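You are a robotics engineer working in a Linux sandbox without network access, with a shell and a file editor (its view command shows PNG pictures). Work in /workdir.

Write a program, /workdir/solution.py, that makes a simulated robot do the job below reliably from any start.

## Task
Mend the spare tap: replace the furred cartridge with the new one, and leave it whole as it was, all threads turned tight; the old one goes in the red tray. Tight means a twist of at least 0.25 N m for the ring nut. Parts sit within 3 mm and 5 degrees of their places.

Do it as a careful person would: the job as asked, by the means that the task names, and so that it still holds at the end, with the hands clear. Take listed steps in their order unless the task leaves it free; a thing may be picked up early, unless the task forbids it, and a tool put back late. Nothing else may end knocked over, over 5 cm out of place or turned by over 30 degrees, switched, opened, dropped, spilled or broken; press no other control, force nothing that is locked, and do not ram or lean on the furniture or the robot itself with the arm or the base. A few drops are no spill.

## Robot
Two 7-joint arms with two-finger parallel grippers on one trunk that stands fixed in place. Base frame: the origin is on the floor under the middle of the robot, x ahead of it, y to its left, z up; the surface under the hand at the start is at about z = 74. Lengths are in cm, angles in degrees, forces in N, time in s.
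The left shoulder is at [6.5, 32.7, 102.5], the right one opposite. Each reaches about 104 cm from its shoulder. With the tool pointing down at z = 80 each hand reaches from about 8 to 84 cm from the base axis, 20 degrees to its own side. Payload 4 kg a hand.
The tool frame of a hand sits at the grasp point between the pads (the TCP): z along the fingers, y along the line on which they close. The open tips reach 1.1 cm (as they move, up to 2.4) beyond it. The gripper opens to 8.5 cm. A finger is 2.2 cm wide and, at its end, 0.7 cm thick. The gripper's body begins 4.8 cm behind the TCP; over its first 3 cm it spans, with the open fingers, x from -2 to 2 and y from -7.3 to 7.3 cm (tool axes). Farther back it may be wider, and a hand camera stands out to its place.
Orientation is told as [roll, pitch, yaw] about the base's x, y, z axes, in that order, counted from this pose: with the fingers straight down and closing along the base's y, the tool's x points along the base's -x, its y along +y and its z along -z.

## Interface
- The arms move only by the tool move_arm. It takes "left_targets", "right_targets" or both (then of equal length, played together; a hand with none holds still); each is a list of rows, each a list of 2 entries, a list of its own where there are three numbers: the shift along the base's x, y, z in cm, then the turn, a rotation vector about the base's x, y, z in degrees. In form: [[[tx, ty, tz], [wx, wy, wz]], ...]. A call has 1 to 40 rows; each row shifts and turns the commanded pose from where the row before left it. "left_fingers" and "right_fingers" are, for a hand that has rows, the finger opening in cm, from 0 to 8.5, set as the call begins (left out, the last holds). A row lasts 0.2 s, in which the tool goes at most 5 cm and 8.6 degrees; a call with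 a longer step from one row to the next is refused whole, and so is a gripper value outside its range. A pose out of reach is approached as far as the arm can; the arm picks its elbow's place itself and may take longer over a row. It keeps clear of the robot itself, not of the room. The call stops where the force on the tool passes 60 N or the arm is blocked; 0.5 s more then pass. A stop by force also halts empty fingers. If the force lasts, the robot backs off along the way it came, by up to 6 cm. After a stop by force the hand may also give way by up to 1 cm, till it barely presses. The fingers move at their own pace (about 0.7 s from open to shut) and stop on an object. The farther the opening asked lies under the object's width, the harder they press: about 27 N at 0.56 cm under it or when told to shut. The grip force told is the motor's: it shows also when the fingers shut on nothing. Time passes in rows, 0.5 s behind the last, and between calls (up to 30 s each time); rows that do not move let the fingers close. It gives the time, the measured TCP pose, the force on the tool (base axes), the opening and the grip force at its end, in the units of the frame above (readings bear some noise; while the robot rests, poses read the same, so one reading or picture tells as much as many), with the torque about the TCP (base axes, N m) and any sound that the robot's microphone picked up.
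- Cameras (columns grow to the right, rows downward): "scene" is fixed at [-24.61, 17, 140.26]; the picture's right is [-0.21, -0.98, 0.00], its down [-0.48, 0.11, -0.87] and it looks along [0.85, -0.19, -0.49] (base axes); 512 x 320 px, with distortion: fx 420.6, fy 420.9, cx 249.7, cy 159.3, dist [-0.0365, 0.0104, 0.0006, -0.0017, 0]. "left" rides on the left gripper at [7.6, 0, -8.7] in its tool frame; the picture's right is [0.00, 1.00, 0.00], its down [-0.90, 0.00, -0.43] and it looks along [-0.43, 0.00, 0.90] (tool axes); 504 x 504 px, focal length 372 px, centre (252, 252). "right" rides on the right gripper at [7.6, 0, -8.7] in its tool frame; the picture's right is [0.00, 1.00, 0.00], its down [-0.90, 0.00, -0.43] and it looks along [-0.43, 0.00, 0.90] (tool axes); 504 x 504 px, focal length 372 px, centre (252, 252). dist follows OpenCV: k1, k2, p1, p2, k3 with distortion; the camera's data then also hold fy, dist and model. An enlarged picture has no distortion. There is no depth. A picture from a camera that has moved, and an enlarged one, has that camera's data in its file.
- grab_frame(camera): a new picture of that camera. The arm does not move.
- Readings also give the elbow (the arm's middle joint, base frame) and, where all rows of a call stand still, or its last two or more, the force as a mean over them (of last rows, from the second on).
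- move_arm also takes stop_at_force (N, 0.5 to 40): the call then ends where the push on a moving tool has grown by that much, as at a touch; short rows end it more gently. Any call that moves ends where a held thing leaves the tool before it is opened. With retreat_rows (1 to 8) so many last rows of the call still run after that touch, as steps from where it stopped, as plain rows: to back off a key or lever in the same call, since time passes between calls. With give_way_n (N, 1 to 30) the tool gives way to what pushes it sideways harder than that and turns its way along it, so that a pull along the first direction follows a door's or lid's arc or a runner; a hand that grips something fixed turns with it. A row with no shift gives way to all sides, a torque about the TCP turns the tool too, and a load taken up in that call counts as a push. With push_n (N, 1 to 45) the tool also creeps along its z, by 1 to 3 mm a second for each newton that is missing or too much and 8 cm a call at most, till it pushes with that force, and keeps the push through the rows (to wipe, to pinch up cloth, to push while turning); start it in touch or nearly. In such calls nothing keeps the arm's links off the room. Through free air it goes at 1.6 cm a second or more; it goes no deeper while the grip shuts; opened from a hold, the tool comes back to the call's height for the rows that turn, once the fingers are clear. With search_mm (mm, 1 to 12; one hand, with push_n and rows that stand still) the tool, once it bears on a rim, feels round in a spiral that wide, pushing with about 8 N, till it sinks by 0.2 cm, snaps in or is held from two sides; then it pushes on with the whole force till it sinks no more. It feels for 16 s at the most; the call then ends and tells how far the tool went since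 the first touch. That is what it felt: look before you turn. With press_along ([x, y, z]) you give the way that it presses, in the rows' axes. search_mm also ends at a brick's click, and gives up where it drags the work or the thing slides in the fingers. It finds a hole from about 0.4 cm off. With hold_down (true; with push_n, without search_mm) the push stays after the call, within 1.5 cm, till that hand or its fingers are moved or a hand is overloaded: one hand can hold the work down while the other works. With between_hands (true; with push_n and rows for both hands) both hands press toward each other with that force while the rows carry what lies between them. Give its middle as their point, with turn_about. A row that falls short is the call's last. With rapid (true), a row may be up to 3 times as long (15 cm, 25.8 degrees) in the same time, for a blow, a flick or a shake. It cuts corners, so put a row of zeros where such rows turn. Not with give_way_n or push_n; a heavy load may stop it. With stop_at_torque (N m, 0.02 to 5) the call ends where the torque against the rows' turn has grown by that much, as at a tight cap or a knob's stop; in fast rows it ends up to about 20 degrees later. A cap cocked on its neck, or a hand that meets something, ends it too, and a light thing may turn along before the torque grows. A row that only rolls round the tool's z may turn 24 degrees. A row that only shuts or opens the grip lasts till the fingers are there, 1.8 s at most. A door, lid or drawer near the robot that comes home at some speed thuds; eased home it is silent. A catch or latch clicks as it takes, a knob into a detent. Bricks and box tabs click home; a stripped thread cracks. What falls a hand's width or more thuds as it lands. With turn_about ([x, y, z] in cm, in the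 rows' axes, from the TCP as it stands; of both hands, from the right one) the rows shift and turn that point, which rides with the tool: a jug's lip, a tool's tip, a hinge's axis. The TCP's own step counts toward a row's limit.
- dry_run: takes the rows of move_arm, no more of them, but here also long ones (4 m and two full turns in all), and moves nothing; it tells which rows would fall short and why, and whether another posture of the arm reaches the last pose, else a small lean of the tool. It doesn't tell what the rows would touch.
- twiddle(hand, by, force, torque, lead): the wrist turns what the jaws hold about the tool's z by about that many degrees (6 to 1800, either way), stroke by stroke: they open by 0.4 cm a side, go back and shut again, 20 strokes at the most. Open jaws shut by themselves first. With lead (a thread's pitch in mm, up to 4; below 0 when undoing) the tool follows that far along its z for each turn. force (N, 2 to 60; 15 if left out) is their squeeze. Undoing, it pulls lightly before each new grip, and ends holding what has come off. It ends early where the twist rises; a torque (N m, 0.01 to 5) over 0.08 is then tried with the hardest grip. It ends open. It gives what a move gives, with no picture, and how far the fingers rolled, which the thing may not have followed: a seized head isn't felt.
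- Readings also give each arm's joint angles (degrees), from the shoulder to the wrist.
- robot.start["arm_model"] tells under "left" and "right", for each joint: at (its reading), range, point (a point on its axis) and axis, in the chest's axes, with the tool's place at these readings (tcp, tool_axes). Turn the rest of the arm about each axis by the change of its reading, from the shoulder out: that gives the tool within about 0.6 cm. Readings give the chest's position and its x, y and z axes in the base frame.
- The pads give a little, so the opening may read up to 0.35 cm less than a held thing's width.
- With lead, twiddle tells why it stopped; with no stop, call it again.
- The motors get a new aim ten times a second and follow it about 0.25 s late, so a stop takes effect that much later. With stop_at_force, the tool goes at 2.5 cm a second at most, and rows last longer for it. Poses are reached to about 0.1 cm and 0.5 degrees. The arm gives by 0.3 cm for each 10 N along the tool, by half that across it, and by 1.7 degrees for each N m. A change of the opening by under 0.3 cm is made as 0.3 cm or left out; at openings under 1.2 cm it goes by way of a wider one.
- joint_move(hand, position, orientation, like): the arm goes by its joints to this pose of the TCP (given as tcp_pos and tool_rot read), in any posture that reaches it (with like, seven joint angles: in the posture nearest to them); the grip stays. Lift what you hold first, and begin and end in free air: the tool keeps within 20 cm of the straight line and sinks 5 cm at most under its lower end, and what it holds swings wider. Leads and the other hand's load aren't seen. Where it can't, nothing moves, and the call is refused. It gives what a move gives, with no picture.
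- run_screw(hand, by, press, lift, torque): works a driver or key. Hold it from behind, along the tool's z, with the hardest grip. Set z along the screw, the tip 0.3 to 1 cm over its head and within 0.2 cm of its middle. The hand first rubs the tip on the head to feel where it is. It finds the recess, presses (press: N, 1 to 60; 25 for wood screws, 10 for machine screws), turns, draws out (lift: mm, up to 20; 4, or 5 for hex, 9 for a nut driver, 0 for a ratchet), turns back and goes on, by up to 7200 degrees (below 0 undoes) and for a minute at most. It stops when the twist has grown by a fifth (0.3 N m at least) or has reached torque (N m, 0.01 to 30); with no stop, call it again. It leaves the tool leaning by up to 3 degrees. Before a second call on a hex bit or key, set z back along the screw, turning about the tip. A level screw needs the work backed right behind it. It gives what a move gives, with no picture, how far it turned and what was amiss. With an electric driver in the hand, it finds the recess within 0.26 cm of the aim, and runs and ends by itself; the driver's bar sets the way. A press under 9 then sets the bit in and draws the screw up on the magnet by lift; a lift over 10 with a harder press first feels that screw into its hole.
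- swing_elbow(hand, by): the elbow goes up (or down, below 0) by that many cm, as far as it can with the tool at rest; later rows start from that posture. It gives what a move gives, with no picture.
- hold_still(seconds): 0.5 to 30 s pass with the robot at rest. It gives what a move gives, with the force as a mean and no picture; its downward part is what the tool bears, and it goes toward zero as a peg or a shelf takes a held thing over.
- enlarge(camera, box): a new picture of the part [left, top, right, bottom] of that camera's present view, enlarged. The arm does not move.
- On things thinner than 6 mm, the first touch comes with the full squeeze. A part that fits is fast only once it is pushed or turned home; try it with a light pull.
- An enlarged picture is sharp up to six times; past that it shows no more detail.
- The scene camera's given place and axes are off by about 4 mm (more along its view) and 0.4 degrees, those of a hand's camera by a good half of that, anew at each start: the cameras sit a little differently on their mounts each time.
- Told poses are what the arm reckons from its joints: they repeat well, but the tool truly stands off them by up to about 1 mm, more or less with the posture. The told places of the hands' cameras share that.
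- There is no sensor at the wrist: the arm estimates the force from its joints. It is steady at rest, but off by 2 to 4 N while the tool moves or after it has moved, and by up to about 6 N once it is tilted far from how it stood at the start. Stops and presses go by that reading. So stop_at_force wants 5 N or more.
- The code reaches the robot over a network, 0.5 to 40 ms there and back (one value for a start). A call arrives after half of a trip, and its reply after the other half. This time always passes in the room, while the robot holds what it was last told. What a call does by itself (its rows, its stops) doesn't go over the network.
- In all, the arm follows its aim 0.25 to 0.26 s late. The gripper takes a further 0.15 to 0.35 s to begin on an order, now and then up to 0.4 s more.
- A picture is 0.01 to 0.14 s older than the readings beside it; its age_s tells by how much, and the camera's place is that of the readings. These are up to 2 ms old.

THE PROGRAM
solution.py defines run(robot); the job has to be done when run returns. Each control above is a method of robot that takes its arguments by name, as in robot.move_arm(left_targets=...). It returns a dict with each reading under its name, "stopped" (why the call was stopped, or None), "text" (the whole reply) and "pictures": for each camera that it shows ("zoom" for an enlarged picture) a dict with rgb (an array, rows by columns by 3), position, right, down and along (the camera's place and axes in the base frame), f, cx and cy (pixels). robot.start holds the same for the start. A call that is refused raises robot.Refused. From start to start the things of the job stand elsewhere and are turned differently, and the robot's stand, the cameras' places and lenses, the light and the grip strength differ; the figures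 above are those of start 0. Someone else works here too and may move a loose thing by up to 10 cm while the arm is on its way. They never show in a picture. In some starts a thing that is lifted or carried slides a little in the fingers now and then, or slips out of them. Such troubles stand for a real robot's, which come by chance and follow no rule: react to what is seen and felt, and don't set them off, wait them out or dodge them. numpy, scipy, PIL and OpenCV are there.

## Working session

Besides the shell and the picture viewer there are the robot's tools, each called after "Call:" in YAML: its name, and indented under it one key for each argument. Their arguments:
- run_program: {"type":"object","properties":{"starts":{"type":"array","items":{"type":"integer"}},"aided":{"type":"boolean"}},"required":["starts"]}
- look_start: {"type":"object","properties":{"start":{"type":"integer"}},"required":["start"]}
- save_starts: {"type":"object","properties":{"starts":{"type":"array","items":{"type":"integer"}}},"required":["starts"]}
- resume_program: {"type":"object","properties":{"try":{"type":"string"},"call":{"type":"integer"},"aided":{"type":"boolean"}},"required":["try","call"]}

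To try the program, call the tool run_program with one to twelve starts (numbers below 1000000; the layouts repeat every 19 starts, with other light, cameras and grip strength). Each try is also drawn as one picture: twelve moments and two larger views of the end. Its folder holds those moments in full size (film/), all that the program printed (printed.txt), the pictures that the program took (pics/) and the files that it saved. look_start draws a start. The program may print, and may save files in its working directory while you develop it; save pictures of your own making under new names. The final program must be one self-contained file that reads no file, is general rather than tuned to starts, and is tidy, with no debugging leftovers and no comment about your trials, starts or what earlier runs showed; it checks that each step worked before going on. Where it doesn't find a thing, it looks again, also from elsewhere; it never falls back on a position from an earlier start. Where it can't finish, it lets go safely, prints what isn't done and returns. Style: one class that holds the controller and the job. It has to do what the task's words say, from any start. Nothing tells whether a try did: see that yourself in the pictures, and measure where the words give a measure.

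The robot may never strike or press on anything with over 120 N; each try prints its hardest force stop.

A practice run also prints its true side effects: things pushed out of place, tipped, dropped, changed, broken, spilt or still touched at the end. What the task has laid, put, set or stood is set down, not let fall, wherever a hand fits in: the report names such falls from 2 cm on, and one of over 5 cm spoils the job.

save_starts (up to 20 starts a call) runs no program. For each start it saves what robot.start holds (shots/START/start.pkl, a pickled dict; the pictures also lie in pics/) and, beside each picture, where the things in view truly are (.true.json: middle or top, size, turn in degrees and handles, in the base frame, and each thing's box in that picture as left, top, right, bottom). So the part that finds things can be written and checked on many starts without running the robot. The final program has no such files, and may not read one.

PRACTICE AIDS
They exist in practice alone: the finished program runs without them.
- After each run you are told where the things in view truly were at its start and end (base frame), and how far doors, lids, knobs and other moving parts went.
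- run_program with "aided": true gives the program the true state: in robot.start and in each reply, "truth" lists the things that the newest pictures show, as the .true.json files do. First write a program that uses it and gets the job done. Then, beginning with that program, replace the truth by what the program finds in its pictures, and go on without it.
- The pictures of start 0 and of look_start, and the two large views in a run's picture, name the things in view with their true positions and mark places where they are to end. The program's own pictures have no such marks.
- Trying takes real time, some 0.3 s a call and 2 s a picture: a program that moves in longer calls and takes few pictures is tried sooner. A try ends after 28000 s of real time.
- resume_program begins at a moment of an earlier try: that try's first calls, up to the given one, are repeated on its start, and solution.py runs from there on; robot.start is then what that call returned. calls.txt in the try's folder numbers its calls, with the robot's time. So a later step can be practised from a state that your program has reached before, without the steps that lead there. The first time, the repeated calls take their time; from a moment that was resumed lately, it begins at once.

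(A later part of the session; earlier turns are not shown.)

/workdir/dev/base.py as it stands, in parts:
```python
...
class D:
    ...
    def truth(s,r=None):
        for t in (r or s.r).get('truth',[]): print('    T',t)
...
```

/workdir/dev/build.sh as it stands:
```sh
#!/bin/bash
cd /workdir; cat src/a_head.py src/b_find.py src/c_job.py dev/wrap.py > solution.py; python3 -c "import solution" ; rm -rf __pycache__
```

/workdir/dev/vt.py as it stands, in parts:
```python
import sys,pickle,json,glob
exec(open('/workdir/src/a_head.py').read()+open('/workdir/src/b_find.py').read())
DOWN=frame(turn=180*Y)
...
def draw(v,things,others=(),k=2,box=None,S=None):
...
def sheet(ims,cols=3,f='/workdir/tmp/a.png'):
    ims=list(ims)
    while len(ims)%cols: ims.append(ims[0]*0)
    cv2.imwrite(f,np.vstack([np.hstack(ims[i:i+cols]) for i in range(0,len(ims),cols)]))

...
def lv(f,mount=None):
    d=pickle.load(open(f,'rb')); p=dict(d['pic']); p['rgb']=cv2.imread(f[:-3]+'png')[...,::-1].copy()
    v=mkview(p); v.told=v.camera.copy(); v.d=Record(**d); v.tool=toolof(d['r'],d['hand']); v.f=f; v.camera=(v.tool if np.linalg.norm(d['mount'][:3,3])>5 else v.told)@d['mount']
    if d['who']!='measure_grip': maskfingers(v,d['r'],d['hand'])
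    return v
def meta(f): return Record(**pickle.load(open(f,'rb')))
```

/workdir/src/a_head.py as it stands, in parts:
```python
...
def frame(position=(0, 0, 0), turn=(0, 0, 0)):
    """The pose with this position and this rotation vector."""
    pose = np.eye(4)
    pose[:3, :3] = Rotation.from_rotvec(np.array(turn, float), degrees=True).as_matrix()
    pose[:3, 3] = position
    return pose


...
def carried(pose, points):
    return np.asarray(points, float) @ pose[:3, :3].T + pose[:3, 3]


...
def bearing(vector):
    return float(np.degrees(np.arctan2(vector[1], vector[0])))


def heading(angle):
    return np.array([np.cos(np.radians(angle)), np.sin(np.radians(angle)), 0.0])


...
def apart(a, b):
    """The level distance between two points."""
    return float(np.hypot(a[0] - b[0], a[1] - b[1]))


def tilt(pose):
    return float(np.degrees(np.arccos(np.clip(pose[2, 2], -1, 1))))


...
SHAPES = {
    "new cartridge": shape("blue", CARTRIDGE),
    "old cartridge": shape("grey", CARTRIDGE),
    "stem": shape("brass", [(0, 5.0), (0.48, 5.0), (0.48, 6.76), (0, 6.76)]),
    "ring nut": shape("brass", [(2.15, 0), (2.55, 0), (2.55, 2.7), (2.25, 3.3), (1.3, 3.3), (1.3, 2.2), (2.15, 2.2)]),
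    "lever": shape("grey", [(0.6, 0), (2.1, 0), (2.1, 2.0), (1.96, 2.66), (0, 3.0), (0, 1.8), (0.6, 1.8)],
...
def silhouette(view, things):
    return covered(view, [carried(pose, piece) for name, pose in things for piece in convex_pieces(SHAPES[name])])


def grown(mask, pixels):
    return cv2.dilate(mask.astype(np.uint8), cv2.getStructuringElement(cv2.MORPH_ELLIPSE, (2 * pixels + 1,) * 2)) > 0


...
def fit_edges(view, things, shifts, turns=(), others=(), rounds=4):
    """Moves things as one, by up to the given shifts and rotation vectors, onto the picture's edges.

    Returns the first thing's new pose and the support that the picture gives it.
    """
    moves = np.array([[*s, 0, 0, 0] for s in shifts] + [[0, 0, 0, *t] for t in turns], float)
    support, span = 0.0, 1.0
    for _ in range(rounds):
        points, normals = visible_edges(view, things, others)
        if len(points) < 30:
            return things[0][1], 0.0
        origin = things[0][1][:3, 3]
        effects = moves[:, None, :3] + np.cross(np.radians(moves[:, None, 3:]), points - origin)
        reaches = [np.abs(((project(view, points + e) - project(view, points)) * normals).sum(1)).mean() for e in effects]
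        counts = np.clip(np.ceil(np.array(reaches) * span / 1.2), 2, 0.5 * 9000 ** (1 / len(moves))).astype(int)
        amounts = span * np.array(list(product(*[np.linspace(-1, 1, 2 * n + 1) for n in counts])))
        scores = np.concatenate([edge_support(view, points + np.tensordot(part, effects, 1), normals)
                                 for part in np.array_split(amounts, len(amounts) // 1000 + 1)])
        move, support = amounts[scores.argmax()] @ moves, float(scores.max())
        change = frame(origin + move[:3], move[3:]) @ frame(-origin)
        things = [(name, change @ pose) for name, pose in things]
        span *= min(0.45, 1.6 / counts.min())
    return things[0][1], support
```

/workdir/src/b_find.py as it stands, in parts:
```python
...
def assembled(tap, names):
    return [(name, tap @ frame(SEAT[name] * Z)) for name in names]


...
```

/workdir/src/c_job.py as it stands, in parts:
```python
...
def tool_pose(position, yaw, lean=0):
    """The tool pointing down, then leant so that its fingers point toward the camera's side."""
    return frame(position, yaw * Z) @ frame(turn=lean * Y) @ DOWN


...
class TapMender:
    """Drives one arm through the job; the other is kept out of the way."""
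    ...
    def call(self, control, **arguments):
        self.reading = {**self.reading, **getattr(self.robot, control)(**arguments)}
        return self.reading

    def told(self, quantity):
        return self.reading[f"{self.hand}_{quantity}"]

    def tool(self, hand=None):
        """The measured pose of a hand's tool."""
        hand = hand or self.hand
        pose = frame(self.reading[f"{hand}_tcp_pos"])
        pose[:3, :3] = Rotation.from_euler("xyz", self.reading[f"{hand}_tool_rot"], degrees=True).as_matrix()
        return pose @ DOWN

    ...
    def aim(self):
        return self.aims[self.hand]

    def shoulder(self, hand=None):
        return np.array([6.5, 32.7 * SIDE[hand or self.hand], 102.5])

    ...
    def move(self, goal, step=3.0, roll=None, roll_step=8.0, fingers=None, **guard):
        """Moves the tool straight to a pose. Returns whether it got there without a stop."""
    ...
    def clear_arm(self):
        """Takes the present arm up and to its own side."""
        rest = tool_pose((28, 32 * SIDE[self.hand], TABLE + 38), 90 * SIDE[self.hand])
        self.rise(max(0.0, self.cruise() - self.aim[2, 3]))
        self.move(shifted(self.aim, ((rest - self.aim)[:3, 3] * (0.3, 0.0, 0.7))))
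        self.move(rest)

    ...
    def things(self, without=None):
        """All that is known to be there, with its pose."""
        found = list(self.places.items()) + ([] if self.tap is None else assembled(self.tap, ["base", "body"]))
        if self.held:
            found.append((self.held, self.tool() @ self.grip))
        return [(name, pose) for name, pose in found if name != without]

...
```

```bash
cd /workdir && grep -E '#' runs/022_start19/log.txt | grep -v stroke | cut -c1-170 | head -50; grep -n -A14 'find ring' runs/022_start19/log.txt | sed -n 16,45p | cut -c1-200
```

```text
  # tap [47.48  3.55] yaws [-134.5] mount [-0.  0. -0.] [-0. -0. -0.] res [[0.0, 0.0, -0.0]] true [47.4, 3.6, 83.3]
  # tap [47.47  3.53] yaws [-134.5, -133.7] mount [-0.02 -0.01 -0.1 ] [ 0.   -0.01 -0.  ] res [[-0.02, -0.02, 0.08], [-0.02, 0.02, -0.08]] true [47.4, 3.6, 83.3]
  # tap [47.45  3.56] yaws [-134.5, -133.7, -135.2] mount [ 0.01  0.01 -0.16] [-0.03  0.   -0.  ] res [[-0.01, -0.02, 0.15], [-0.01, -0.03, -0.0], [-0.03, -0.03, -0.15]] 
  # ontap lever at [47.4   3.51 85.2 ] yaw -134.5 tilt 0 err [-0.06 -0.09 -0.15] eyaw 0.5 [0.74 0.83] 
  # grip lever at [54.28 -8.01 76.7 ] yaw -177.9 tilt 0 err [-0.02 -0.04  0.05] eyaw 0.1 [0.64] in tool [0.01 0.01 2.83]
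  # setdown -0.01
  # find lever at [54.23 -8.06 74.  ] yaw 178.8 tilt 0 err [0.04 0.01 0.05] eyaw -0.2 c 0.78 s 0.66 v 1.00
  # ontap ring nut at [47.51  3.53 81.9 ] yaw -134.5 tilt 0 err [ 0.11 -0.07  0.25] [0.72 0.66] 
  # pull 0.01 [1.2, -2.3, -11.8]
  # pull 0.01 [2.7, -5.8, -7.0]
  # pull 0.02 [0.5, -4.7, -11.7]
  # pull 0.01 [-1.0, -5.7, -7.7]
  # pull 0.01 [-1.3, -5.9, -9.7]
  # pull 0.0 [-2.4, -6.3, -8.0]
  # pull 0.36 [-1.8, -3.1, -3.3]
  # grip ring nut at [47.55 15.67 77.56] yaw -150.0 tilt 0 err [ 0.05 -0.03  0.21] [0.71] in tool [0.07 0.02 2.43]
  # setdown 0.17
  # find ring nut at [47.4 15.5 74. ] yaw -150.0 tilt 0 err [ 0.   -0.1   0.05] c 0.64 s 0.81 v 1.00
  # ontap old cartridge at [47.45  3.57 80.34] yaw -134.5 tilt 0 err [ 0.05 -0.03 -0.06] [0.58 0.74] 
  # find tray at [65.87  7.78 74.  ] yaw 135.4 tilt 0 err [ 0.07 -0.02  0.  ] c 0.88 s 0.65 v 0.93
  # grip old cartridge at [65.92  7.75 77.58] yaw -133.2 tilt 0 err [ 0.01 -0.05  0.08] [0.59] in tool [0.07 0.04 4.88]
  # setdown 0.05
  # find old cartridge at [65.94  7.8  74.4 ] yaw -132.7 tilt 0 err [0.04 0.   0.  ] c 0.98 s 0.65 v 1.00
  # find tray at [65.87  7.74 74.  ] yaw 135.4 tilt 0 err [ 0.07 -0.06  0.  ] c 0.78 s 0.68 v 0.84
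  # find new cartridge at [57.65 15.59 74.  ] yaw 0.0 tilt 0 err [ 0.05 -0.01  0.  ] c 0.89 s 0.74 v 1.00
  # track new cartridge at [57.64 15.56 74.  ] yaw 0.0 tilt 0 err [ 0.04 -0.04  0.  ] c 0.91 s 0.71 v 1.00
  # track new cartridge at [57.64 15.52 74.  ] yaw 0.0 tilt 0 err [ 0.04 -0.08  0.  ] c 0.75 s 0.68 v 1.00
  # grip new cartridge at [47.45  3.62 83.41] yaw 0.5 tilt 0 err [-0.06 -0.09  0.01] [0.65] in tool [-0.01  0.03  4.97]
  # insert new cartridge 0.01
  # ontap new cartridge at [47.46  3.61 80.4 ] yaw -134.5 tilt 0 err [ 0.06 -0.09  0.  ] [0.68 0.68] 
  # find ring nut at [47.4  15.52 74.  ] yaw -150.0 tilt 0 err [ 0.   -0.08  0.05] c 0.64 s 0.80 v 1.00
  # track ring nut at [47.45 15.47 74.  ] yaw -150.0 tilt 0 err [ 0.05 -0.13  0.05] c 0.43 s 0.70 v 1.00
  # track ring nut None
  # find ring nut at [47.41 15.54 74.  ] yaw -150.0 tilt 0 err [ 0.01 -0.06  0.05] c 0.63 s 0.81 v 1.00
  # track ring nut None
  # find ring nut at [47.41 15.52 74.  ] yaw -150.0 tilt 0 err [ 0.01 -0.08  0.05] c 0.63 s 0.80 v 1.00
  # track ring nut None
  # find ring nut at [47.38 15.52 74.  ] yaw -150.0 tilt 0 err [-0.02 -0.08  0.05] c 0.61 s 0.80 v 1.00
  # track ring nut None
  # find ring nut at [47.43 15.52 74.  ] yaw -150.0 tilt 0 err [ 0.03 -0.08  0.05] c 0.62 s 0.80 v 1.00
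  # track ring nut None
  # find ring nut at [47.4  15.54 74.  ] yaw -150.0 tilt 0 err [ 0.   -0.06  0.05] c 0.64 s 0.80 v 1.00
  # track ring nut None
  # find ring nut at [47.4 15.5 74. ] yaw -150.0 tilt 0 err [ 0.   -0.1   0.05] c 0.63 s 0.80 v 1.00
  # track ring nut None
  # find ring nut at [47.42 15.54 74.  ] yaw -150.0 tilt 0 err [ 0.02 -0.06  0.05] c 0.64 s 0.81 v 1.00
  # track ring nut None
--
200:  # find ring nut at [47.4  15.52 74.  ] yaw -150.0 tilt 0 err [ 0.   -0.08  0.05] c 0.64 s 0.80 v 1.00
201-156  228.1 pick/travel              l [47.45, 15.64, 79.41] [0.0, 0.1, -134.8] F [-0.3, 0.4, -0.1] Mz -0.06 g 7.03 J57 -8.6 -60.0 E [29, 21, 136] 
202-    v23 pick
203-  # track ring nut at [47.45 15.47 74.  ] yaw -150.0 tilt 0 err [ 0.05 -0.13  0.05] c 0.43 s 0.70 v 1.00
204-158  229.9 _run_code/pick           l [47.47, 15.5, 76.6] [-0.1, 0.1, -134.9] F [-1.7, -1.0, -0.2] Mz -0.09 g 7.03 J57 -9.3 -59.4 E [31, 20, 134] 
205-    v24 pick
206-  # track ring nut None
207-160  231.7 travel/rise              l [47.47, 15.52, 91.9] [0.0, 0.2, -135.0] F [-0.9, -0.8, -1.5] Mz -0.23 g 7.03 J57 -5.7 -62.4 E [23, 24, 140] 
208-161  232.9 locate/travel            l [47.46, 15.51, 91.92] [0.0, 0.2, -134.9] F [-1.1, -0.8, -1.2] Mz -0.25 g 8.51 J57 -5.7 -62.5 E [23, 24, 140] 
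209-    v25 locate
210:  # find ring nut at [47.41 15.54 74.  ] yaw -150.0 tilt 0 err [ 0.01 -0.06  0.05] c 0.63 s 0.81 v 1.00
211-163  234.6 pick/travel              l [47.44, 15.59, 79.4] [0.0, 0.1, -134.9] F [-1.6, 0.3, -0.2] Mz -0.06 g 7.03 J57 -8.9 -59.7 E [29, 21, 135] 
212-    v26 pick
213-  # track ring nut None
214-165  236.4 travel/rise              l [47.43, 15.59, 91.93] [0.1, 0.2, -135.0] F [-0.3, -0.3, -0.6] Mz 0.0 g 7.03 J57 -5.8 -62.2 E [22, 24, 140] 
215-166  237.5 locate/travel            l [47.43, 15.6, 91.93] [0.0, 0.2, -135.0] F [-0.3, -0.3, -0.5] Mz 0.01 g 8.51 J57 -5.8 -62.2 E [22, 24, 140] 
216-    v27 locate
217:  # find ring nut at [47.41 15.52 74.  ] yaw -150.0 tilt 0 err [ 0.01 -0.08  0.05] c 0.63 s 0.80 v 1.00
218-168  239.3 pick/travel              l [47.38, 15.53, 79.42] [0.0, 0.1, -134.9] F [-0.3, -0.6, 0.7] Mz -0.02 g 7.03 J57 -9.1 -59.6 E [29, 21, 135] 
219-    v28 pick
220-  # track ring nut None
221-170  240.9 travel/rise              l [47.4, 15.55, 91.94] [0.1, 0.2, -135.0] F [-0.7, -0.1, -1.0] Mz -0.21 g 7.03 J57 -5.9 -62.2 E [22, 24, 140] 
222-171  242.2 locate/travel            l [47.42, 15.55, 91.95] [0.1, 0.2, -135.0] F [-0.8, 0.0, -0.7] Mz -0.22 g 8.51 J57 -5.9 -62.2 E [22, 24, 140] 
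223-    v29 locate
224:  # find ring nut at [47.38 15.52 74.  ] yaw -150.0 tilt 0 err [-0.02 -0.08  0.05] c 0.61 s 0.80 v 1.00
225-173  244.0 pick/travel              l [47.41, 15.55, 79.43] [0.0, 0.2, -135.0] F [-0.1, -0.3, -0.5] Mz -0.13 g 7.03 J57 -9.2 -59.4 E [29, 21, 136] 
226-    v30 pick
227-  # track ring nut None
228-175  245.6 travel/rise              l [47.39, 15.63, 91.97] [0.2, 0.3, -135.0] F [-1.7, -0.2, -0.5] Mz -0.12 g 7.03 J57 -6.0 -62.0 E [22, 24, 140] 
```

```bash
cd /workdir && cat > tmp/t1.py <<'E'
exec(open('/workdir/dev/vt.py').read())
ims=[]
for k in (22,23,24):
    v=lv(f'runs/022_start19/v{k}.pkl'); im=v.rgb[...,::-1].copy(); ims.append(im)
for k in (22,23,24):
    v=lv(f'runs/022_start19/v{k}.pkl'); m=np.zeros((504,504,3),np.uint8)
    for n,c in dict(table=(80,140,60),grey=(160,160,160),wood=(60,100,160),brass=(0,220,255),red=(0,0,255),blue=(255,0,0)).items(): m[v.masks[n]]=c
    ims.append(m)
sheet([cv2.resize(i,(380,380)) for i in ims],3)
E
python3 tmp/t1.py
```

```text
(no output)
```

View /workdir/tmp/a.png

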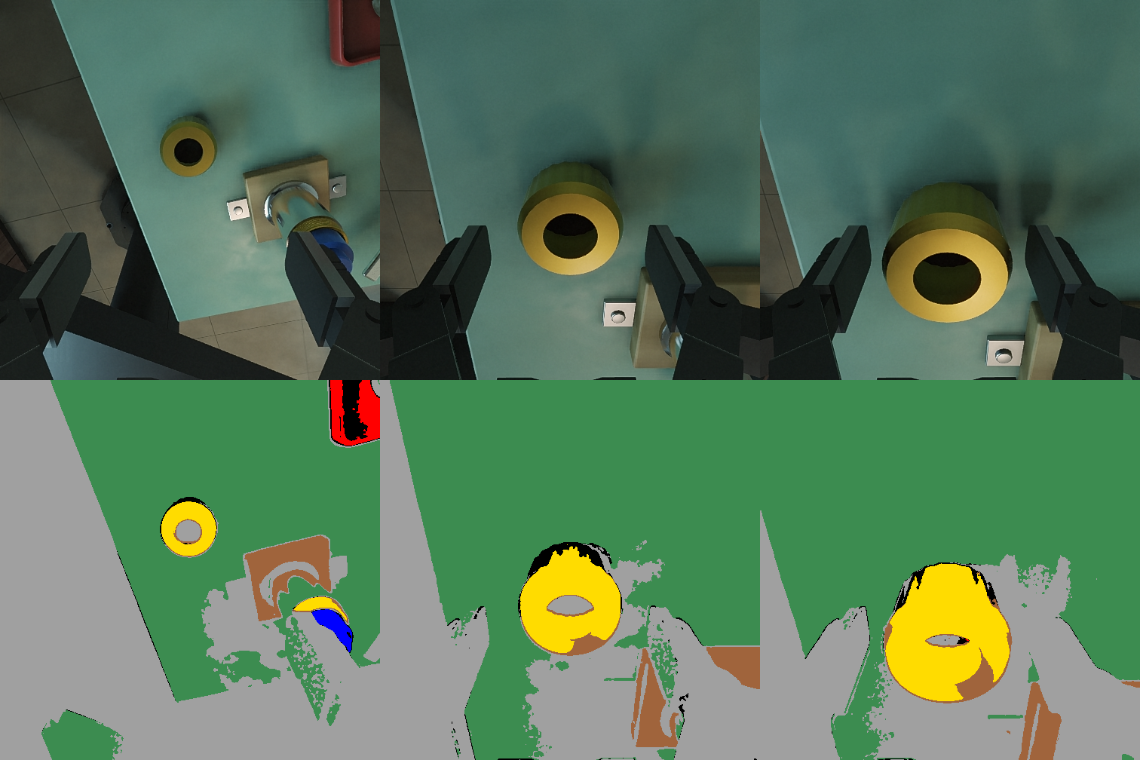

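```bash
cd /workdir && cat > tmp/col.py <<'E'
exec(open('/workdir/dev/vt.py').read())
def chroma(rgb):
    level = np.log(cv2.GaussianBlur(rgb.astype(np.float32), (0, 0), 1.0) + 8)
    red, blue = level[..., 0] - level[..., 1], level[..., 2] - level[..., 1]
    green = (red < -0.22) & (blue > -0.35) & (blue < 0.15) & (level[..., 1] > 4)
    return red-np.median(red[green]),blue-np.median(blue[green]),level[...,1]
q=lambda x:np.round(np.percentile(x,[5,25,50,75,95,99]),2).tolist()
for run in sorted(glob.glob('runs/02[0-9]_start*')):
    acc={}
    for f in sorted(glob.glob(f'{run}/v*.pkl'))[5:]:
        d=meta(f)
        if d.who not in('pick','locate'): continue
        v=lv(f); r,b,l=chroma(v.rgb)
        allth=list(d.places.items())+assembled(d.tap,['base','body'])
        for n,p in d.places.items():
            if n=='tray' or apart(p[:3,3],v.tool[:3,3])>1.5 or p[2,3]>76: continue
            s=silhouette(v,[(n,p)]); free=(v.clear>0)&~grown(silhouette(v,[t for t in allth if t[0]!=n and (t[0]!='tray' or n!='old cartridge')]),4)
            acc.setdefault(n,[]).append(np.stack([r,b],-1)[s&free])
            if n!='old cartridge': acc.setdefault('table',[]).append(np.stack([r,b],-1)[grown(s,12)&~grown(s,4)&free])
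    print(run)
    for n in ['table','lever','old cartridge']:
        if n in acc: a=np.vstack(acc[n]); print('  ',n[:5],q(a[:,0]),q(a[:,1]))
E
python3 tmp/col.py; grep -B12 -A1 '# prove' runs/022_start27/log.txt | cut -c1-175 | tail -14;  grep -B14 -A1 '# prove' runs/022_start23/log.txt | cut -c1-175 | tail -14
```

```text
runs/020_start5
   table [-0.1, -0.05, -0.01, 0.03, 0.06, 0.08] [-0.07, -0.02, 0.02, 0.04, 0.07, 0.09]
   lever [-0.07, 0.08, 0.17, 0.21, 0.37, 0.42] [-0.04, 0.02, 0.05, 0.08, 0.14, 0.16]
   old c [0.18, 0.21, 0.25, 0.36, 0.55, 0.73] [-0.6, -0.14, -0.11, -0.08, -0.04, -0.0]
runs/021_start1
   table [-0.06, -0.03, -0.0, 0.03, 0.07, 0.09] [-0.07, -0.0, 0.02, 0.04, 0.07, 0.09]
   lever [-0.07, 0.08, 0.17, 0.21, 0.35, 0.39] [-0.03, 0.02, 0.06, 0.09, 0.14, 0.17]
runs/021_start11
   table [-0.11, -0.06, -0.01, 0.02, 0.09, 0.15] [-0.08, -0.03, 0.01, 0.03, 0.06, 0.08]
   lever [-0.07, 0.09, 0.17, 0.21, 0.35, 0.37] [-0.05, 0.02, 0.04, 0.07, 0.13, 0.16]
   old c [0.16, 0.19, 0.24, 0.28, 0.41, 0.58] [-0.59, -0.11, -0.07, -0.03, 0.0, 0.03]
runs/021_start3
   table [-0.05, -0.02, 0.0, 0.02, 0.06, 0.32] [-0.06, -0.01, 0.01, 0.02, 0.03, 0.04]
   lever [-0.02, 0.14, 0.17, 0.21, 0.31, 0.37] [-0.03, 0.03, 0.06, 0.09, 0.11, 0.17]
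runs/021_start9
   table [-0.11, -0.05, -0.01, 0.01, 0.04, 0.11] [-0.06, -0.01, 0.01, 0.04, 0.09, 0.13]
   lever [-0.05, 0.13, 0.17, 0.19, 0.23, 0.29] [-0.0, 0.06, 0.08, 0.12, 0.16, 0.19]
   old c [0.17, 0.24, 0.29, 0.37, 0.48, 0.76] [-0.61, -0.16, -0.11, -0.08, -0.04, -0.0]
runs/022_start19
   table [-0.07, 0.0, 0.07, 0.13, 0.21, 0.26] [-0.09, -0.03, -0.01, 0.01, 0.04, 0.04]
   lever [-0.03, 0.16, 0.2, 0.21, 0.28, 0.36] [-0.03, 0.03, 0.05, 0.08, 0.14, 0.17]
   old c [0.15, 0.18, 0.23, 0.35, 0.49, 0.59] [-0.59, -0.11, -0.06, -0.03, 0.01, 0.03]
runs/022_start23
   table [-0.08, -0.04, -0.02, 0.0, 0.03, 0.07] [-0.05, -0.01, 0.0, 0.01, 0.04, 0.06]
   lever [-0.03, 0.16, 0.2, 0.22, 0.26, 0.31] [-0.01, 0.02, 0.05, 0.09, 0.14, 0.16]
   old c [0.19, 0.23, 0.28, 0.37, 0.59, 0.69] [-0.6, -0.14, -0.11, -0.07, -0.03, -0.01]
runs/022_start27
   table [-0.07, -0.04, -0.01, 0.02, 0.07, 0.1] [-0.06, -0.02, 0.01, 0.03, 0.06, 0.08]
   lever [-0.08, 0.08, 0.15, 0.18, 0.34, 0.37] [-0.05, 0.03, 0.06, 0.08, 0.13, 0.15]
   old c [0.18, 0.2, 0.23, 0.35, 0.53, 0.8] [-0.62, -0.13, -0.1, -0.07, -0.02, 0.0]
runs/022_start31
   table [-0.09, -0.04, -0.01, 0.02, 0.08, 0.11] [-0.05, -0.02, 0.01, 0.02, 0.06, 0.08]
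   lever [-0.06, 0.1, 0.18, 0.21, 0.36, 0.39] [-0.03, 0.03, 0.06, 0.09, 0.13, 0.16]
   old c [0.2, 0.22, 0.25, 0.36, 0.52, 0.65] [-0.58, -0.12, -0.09, -0.06, -0.01, 0.01]
214  361.4 let_go/set_fingers       l [44.04, 0.05, 84.49] [0.2, 0.3, -166.6] F [0.3, 0.8, 0.7] Mz -0.06 g 7.08 J57 -63.0 -5.2 E [13, -4, 121] 
215  362.8 regrip_nut/stroke        l [43.91, 0.09, 84.51] [0.3, 0.5, -115.4] F [-0.1, -0.2, 0.6] Mz 0.05 g 7.08 J57 -68.6 -53.5 E [13, -6, 117] 
  # stroke 51.09 True 48.3 nut 83.3 92.0
216  363.6 screw_tight/regrip_nut   l [43.96, -0.04, 84.53] [0.0, 0.0, -115.6] F [-0.2, 0.7, 1.5] Mz 0.04 g 7.08 J57 -68.6 -53.4 E [13, -6, 117] 
217  364.3 regrip_nut/settle_on     l [43.96, -0.04, 84.53] [0.0, 0.0, -115.6] F [-0.2, 0.6, 1.5] Mz 0.05 g 7.08 J57 -68.6 -53.4 E [13, -6, 117] 
218  365.0 regrip_nut/settle_on     l [43.9, 0.08, 84.51] [0.0, 0.0, -116.0] F [0.1, 0.6, 0.4] Mz 0.05 g 7.08 J57 -68.5 -52.8 E [13, -6, 117] 
219  367.3 close_on/set_fingers     l [43.93, -0.01, 84.53] [0.0, 0.0, -116.2] F [-0.4, -0.2, 2.9] Mz 0.14 g 5.08 J57 -68.5 -52.8 E [13, -6, 117] 
220  373.2 screw_tight/stroke       l [43.89, -0.02, 84.54] [0.1, 0.1, -146.0] F [-0.5, -0.8, -0.2] Mz 0.16 g 4.99 J57 -66.1 -24.2 E [13, -5, 119] 
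  # stroke -30 True -28.6 nut 83.3 89.0
221  374.7 proves_tight/stroke      l [43.97, 0.03, 84.54] [0.1, 0.1, -148.9] F [3.0, 0.4, 0.6] Mz 0.68 g 4.99 J57 -65.7 -21.3 E [13, -5, 119] 
  # stroke -4 True -2.9 nut 83.3 89.0
223  377.3 let_go/set_fingers       l [43.9, -0.01, 84.5] [0.1, 0.2, -150.2] F [-0.1, -0.2, 0.2] Mz 0.08 g 7.08 J57 -65.6 -20.2 E [13, -5, 119] 
  # prove 0.55 0.45
225  379.4 travel/rise              l [43.91, -0.01, 92.03] [0.2, 0.2, -150.2] F [-1.5, -0.3, 0.2] Mz 0.01 g 7.08 J57 -59.1 -23.9 E [12, -3, 124] 
249  419.2 let_go/set_fingers       l [40.96, 1.08, 84.48] [0.0, 0.1, 140.5] F [0.9, -0.1, 0.8] Mz -0.01 g 7.05 J57 -62.9 49.8 E [11, -4, 122] 
250  421.0 regrip_nut/stroke        l [40.91, 1.05, 84.48] [-0.1, 0.3, -149.3] F [-0.1, 0.2, -0.6] Mz -0.01 g 7.05 J57 -69.8 -16.4 E [10, -7, 116] 
  # stroke 70 True 66.2 nut 83.3 143.0
251  421.7 screw_tight/regrip_nut   l [40.89, 1.05, 84.48] [-0.1, 0.3, -149.3] F [-0.1, 0.2, -0.5] Mz 0.0 g 7.05 J57 -69.8 -16.4 E [10, -7, 116] 
252  422.5 regrip_nut/settle_on     l [41.02, 1.05, 84.45] [0.2, -0.1, -149.9] F [-0.5, -0.7, -0.7] Mz -0.11 g 7.05 J57 -70.0 -15.5 E [11, -6, 116] 
253  423.2 regrip_nut/settle_on     l [40.95, 1.1, 84.46] [0.2, -0.1, -149.8] F [-0.9, -0.3, -1.0] Mz -0.23 g 7.05 J57 -69.9 -15.5 E [10, -6, 116] 
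254  424.9 close_on/set_fingers     l [40.95, 1.05, 84.42] [0.0, -0.3, -149.5] F [-0.5, -0.8, 2.1] Mz -0.09 g 5.08 J57 -69.8 -16.0 E [11, -6, 116] 
255  431.8 screw_tight/stroke       l [40.98, 1.07, 84.41] [0.0, -0.1, -174.5] F [-0.7, 1.2, 1.0] Mz -0.03 g 5.0 J57 -67.9 7.8 E [11, -6, 118] >> stopped in row 19 (left hand)
  # stroke -30 False -23.8 nut 83.3 130.0
256  433.4 proves_tight/stroke      l [40.99, 1.07, 84.44] [0.0, -0.1, -176.7] F [0.0, -0.7, 0.8] Mz 0.58 g 5.05 J57 -67.6 9.9 E [10, -6, 118] 
  # stroke -4 True -2.1 nut 83.3 129.0
258  436.0 let_go/set_fingers       l [41.0, 1.06, 84.45] [0.0, -0.1, -178.0] F [-0.1, 0.7, -0.1] Mz -0.17 g 7.08 J57 -67.5 11.1 E [10, -6, 118] 
  # prove 0.45 0.62
260  438.2 travel/rise              l [41.0, 1.08, 92.02] [0.0, 0.0, -178.0] F [-1.1, 0.7, -0.5] Mz -0.18 g 7.08 J57 -61.0 7.9 E [10, -4, 122] 
```

```bash
cd /workdir && python3 - <<'E'
def sub(f,a,b,n=1):
    s=open(f).read(); assert s.count(a)>=1,(f,a); open(f,'w').write(s.replace(a,b) if n==0 else s.replace(a,b,n))
A,B,C='src/a_head.py','src/b_find.py','src/c_job.py'
sub(A,"origin = things[0][1][:3, 3]","origin = carried(things[0][1], 2 * Z)")
open(A,'a').write('''

def fit_freely(view, name, pose, others):
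    """Fits a part that may lean any way, from coarse edges to fine. Returns its pose and support."""
    scales = [(Record(**{**vars(view), "tensor": cv2.GaussianBlur(view.tensor, (0, 0), blur)}), span)
              for blur, span in ((3.0, 1.0), (1.5, 0.4))]

    def refined(start, image, span, rounds):
        turns = start[:3, :3].T[:3 if SHAPES[name].bars else 2]
        return fit_edges(image, [(name, start)], span * (view.camera[:3, :3] * (1.0, 1.0, 1.5)).T, 16 * span * turns, others, rounds)

    trials = []
    for lean in [0 * X] + [28 * heading(angle) for angle in range(0, 360, 60)]:
        trial = pose @ frame(2 * Z, lean) @ frame(-2 * Z)
        for image, span in scales:
            trial, _ = refined(trial, image, span, 1)
        trials.append(refined(trial, view, 0.2, 1))
    return refined(max(trials, key=lambda trial: trial[1])[0], view, 0.25, 3)
''')
E
cat > tmp/t1.py <<'E'
exec(open('/workdir/dev/vt.py').read())
import time
ims=[]
for k in (10,11,12):
    v=lv(f'runs/021_start3/v{k}.pkl'); d=v.d; t=d.truth['ring nut']; print(d.who,t['centre'],t['tilt'],v.tool[:3,3])
    others=[(n,p) for n,p in d.places.items() if n not in('ring nut','tray')]+assembled(d.tap,['body'])
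    for lift in (0.4,2.4):
        t0=time.time(); p,s=fit_freely(v,'ring nut',d.tap@frame((7.7+lift)*Z),others)
        print(lift,carried(p,1.65*Z),tilt(p),s,time.time()-t0)
    ims.append(draw(v,[('ring nut',p)],others,S=400))
sheet(ims,3)
E
python3 tmp/t1.py
```

```text
locate [50.0, 0.4, 85.5] 33 [50.75  0.22 91.97]
0.4 [49.98  0.42 85.46] 32.29856298083117 0.7291238143004664 4.138977766036987
2.4 [49.96  0.43 85.46] 32.511691128723285 0.736781753408819 4.538285970687866
locate [50.0, 0.4, 85.5] 33 [45.01 -3.67 92.05]
0.4 [50.    0.39 85.62] 32.14254989610615 0.7444433093599604 4.421523094177246
2.4 [50.    0.39 85.55] 32.14254989610615 0.7447721209129786 4.78866982460022
locate [50.0, 0.4, 85.5] 33 [ 50.75   0.28 106.01]
0.4 [49.88  0.34 84.91] 31.4122632240272 0.7264936513077609 2.666029930114746
2.4 [49.9   0.37 85.15] 30.907492155522267 0.7196974365674361 2.974120855331421
```

View /workdir/tmp/a.png

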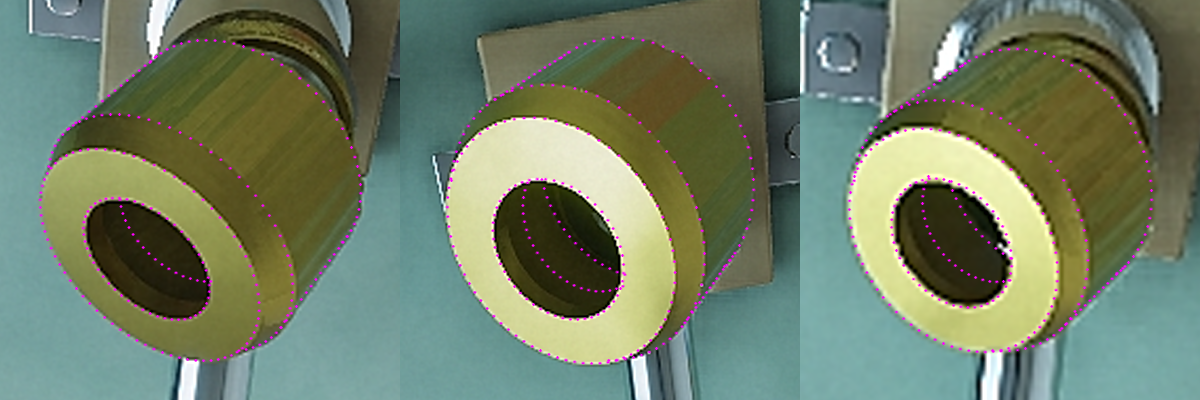

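```bash
cd /workdir && cat src/a_head.py src/b_find.py src/c_job.py > solution.py && cat >> solution.py <<'E'
def run(robot):
    m=TapMender(robot)
    def show(tag):
        r=m.reading; T=m.tool(); e=Rotation.from_matrix(T[:3,:3]@m.aim[:3,:3].T).magnitude()*57.3
        ex=[l[:260] for l in r['text'].split('\n') if not l.startswith(('t:','left_','right_','chest')) and 'joints allow' not in l and l.strip()]
        print(tag,round(r['t']),np.round((T-m.aim)[:3,3],1).tolist(),round(e,1),[round(x) for x in m.told('joint angles')],[round(x) for x in m.told('elbow')],m.told('wrist_force'),r['stopped'],ex)
    m.hand='right'; m.clear_arm(); m.hand='left'
    p=np.array([48,-2,100.]); b=bearing(p-m.shoulder())+180
    for tw,ln in [(75,65),(-75,65),(30,65),(120,65),(0,-30),(150,-30),(0,60)]:
        m.move(tool_pose(p,b+tw)); m.move(tool_pose(p,b+tw,ln)); show(f'{tw} {ln}'); m.move(tool_pose(p,b+tw)); 
    show('back')
    m.call('swing_elbow',hand='left',by=-10); show('elbow')
    m.call('swing_elbow',hand='left',by=15); show('elbow')
    m.move(tool_pose((70,-12,112),b)); show('far')
    m.move(tool_pose((60,-6,112),b)); show('less')
    m.move(tool_pose((48,-2,112),b)); show('near')
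    m.move(tool_pose((48,-2,112),b+240),roll=240,roll_step=20); show('roll')
    m.move(tool_pose((48,-2,112),b),roll=-240,roll_step=20); show('rollback')
E
```

```text
(no output)
```

Call:
run_program:
  starts: [2]
  aided: true

```text
start 2: the program ran to its end; ended at 85 s after 31 calls; force stops 0; side effects: none; picture: runs/023_start2/film.png
truly, at the start (base frame, cm): new cartridge middle [57.7, 5.3, 77.4], turned 125.0 degrees; ring nut middle [51.0, 0.1, 83.3], turned -45.0 degrees; tap lever middle [48.5, -2.4, 87.4], turned -45.0 degrees; red tray top [69.4, 4.3, 74.4], turned -45.0 degrees
truly, at the end (base frame, cm): new cartridge middle [57.7, 5.3, 77.4], turned 125.0 degrees; ring nut middle [51.0, 0.1, 83.3], turned -45.0 degrees; tap lever middle [48.5, -2.4, 87.4], turned -45.0 degrees; red tray top [69.4, 4.3, 74.4], turned -45.0 degrees; red tray middle [69.4, 4.3, 75.1], turned -45.0 degrees
truly, parts that move: brown carton left wall turns from 90 (shut) to 0 (open) degrees: 2 at the start, 2 to 2 on the way, 2 at the end; brown carton left bottom flap turns from 90 (shut) to 0 (open) degrees: 0 at the start, 0 to 0 on the way, 0 at the end; brown carton left top flap turns from 90 (shut) to 0 (open) degrees: 0 at the start, 0 to 0 on the way, 0 at the end; brown carton front bottom flap turns from 90 (shut) to 0 (open) degrees: 0 at the start, 0 to 0 on the way, 0 at the end; brown carton front top flap turns from 90 (shut) to 0 (open) degrees: 0 at the start, 0 to 0 on the way, 0 at the end
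75 65 13 [-0.0, 0.0, -0.2] 0.3 [84, 46, 25, 83, 48, 74, -122] [10, 3, 131] [1.9, -1.0, 0.7] None []
-75 65 22 [-0.1, -0.1, -0.0] 0.1 [-19, 61, -62, 81, -16, 61, 100] [40, 46, 123] [1.1, -1.2, -0.1] None []
30 65 32 [-0.0, -0.0, -0.1] 0.4 [83, 27, 24, 126, 110, 41, -155] [9, 14, 140] [1.6, -1.9, 1.1] None []
120 65 40 [-0.0, 0.1, -0.2] 16.6 [67, 66, 48, 30, 1, 118, -113] [22, -2, 119] [-0.1, -0.9, -0.1] None ['left hand out of reach, approached as far as the arm can: row 8 (row 8: joint 6 at its end (1 is at the shoulder); short by 0.1 cm and 6.0 degrees)']
0 -30 47 [-0.2, 0.2, -0.2] 7.3 [40, 56, 1, 29, -1, 118, 0] [33, 11, 126] [-1.0, -2.0, -0.1] None ['left hand out of reach, approached as far as the arm can: row 2 (row 2: joint 6 at its end (1 is at the shoulder); short by 0.1 cm and 7.0 degrees)']
150 -30 54 [-0.2, 0.2, -0.2] 7.1 [52, 23, 28, 94, -33, 52, -120] [17, 20, 141] [0.3, -1.8, 1.1] None []
0 60 62 [-0.2, 0.1, -0.2] 6.9 [36, 22, -3, 139, 0, -48, 1] [19, 24, 142] [1.3, -2.2, 0.3] None []
back 65 [-0.1, 0.2, -0.2] 7.4 [39, 29, 0, 78, 0, 66, 0] [22, 21, 139] [0.2, -0.2, -0.9] None []
elbow 68 [-0.2, 0.2, -0.2] 7.3 [78, 48, 83, 79, -53, 86, 39] [14, 2, 130] [-1.1, -2.5, 0.1] None []
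elbow 71 [-0.2, 0.2, -0.2] 7.4 [44, 29, 8, 78, -4, 66, 4] [21, 19, 139] [1.0, -1.1, -0.4] None ['left hand out of reach, approached as far as the arm can: row 1']
far 74 [-9.0, 4.2, -5.0] 7.4 [36, 60, 10, 2, -10, 110, 4] [36, 12, 123] [-0.1, -0.8, -0.6] None ['left hand out of reach, approached as far as the arm can: row 6 (row 6: joint 4 at its end (1 is at the shoulder); short by 1.7 cm and 0.0 degrees)']
less 76 [-9.0, 4.2, -5.1] 7.6 [42, 30, 10, 62, -6, 81, 6] [22, 19, 139] [0.5, -2.0, 0.3] None []
near 77 [-9.0, 4.2, -5.0] 7.6 [49, 14, 8, 87, -2, 72, -1] [13, 26, 143] [1.1, -1.7, -0.7] None []
roll 81 [-9.0, 4.3, -5.1] 19.8 [80, 53, 104, 74, -55, 118, -176] [13, 0, 127] [0.1, -0.7, 0.2] None ['left hand out of reach, approached as far as the arm can: row 13 (row 13: joint 6, 7 at its end (1 is at the shoulder); short by 0.2 cm and 19.0 degrees)']
rollback 85 [-8.9, 4.3, -5.1] 19.9 [-5, 38, -85, 84, 40, 85, -19] [31, 36, 136] [0.1, -1.3, -0.5] None []
```

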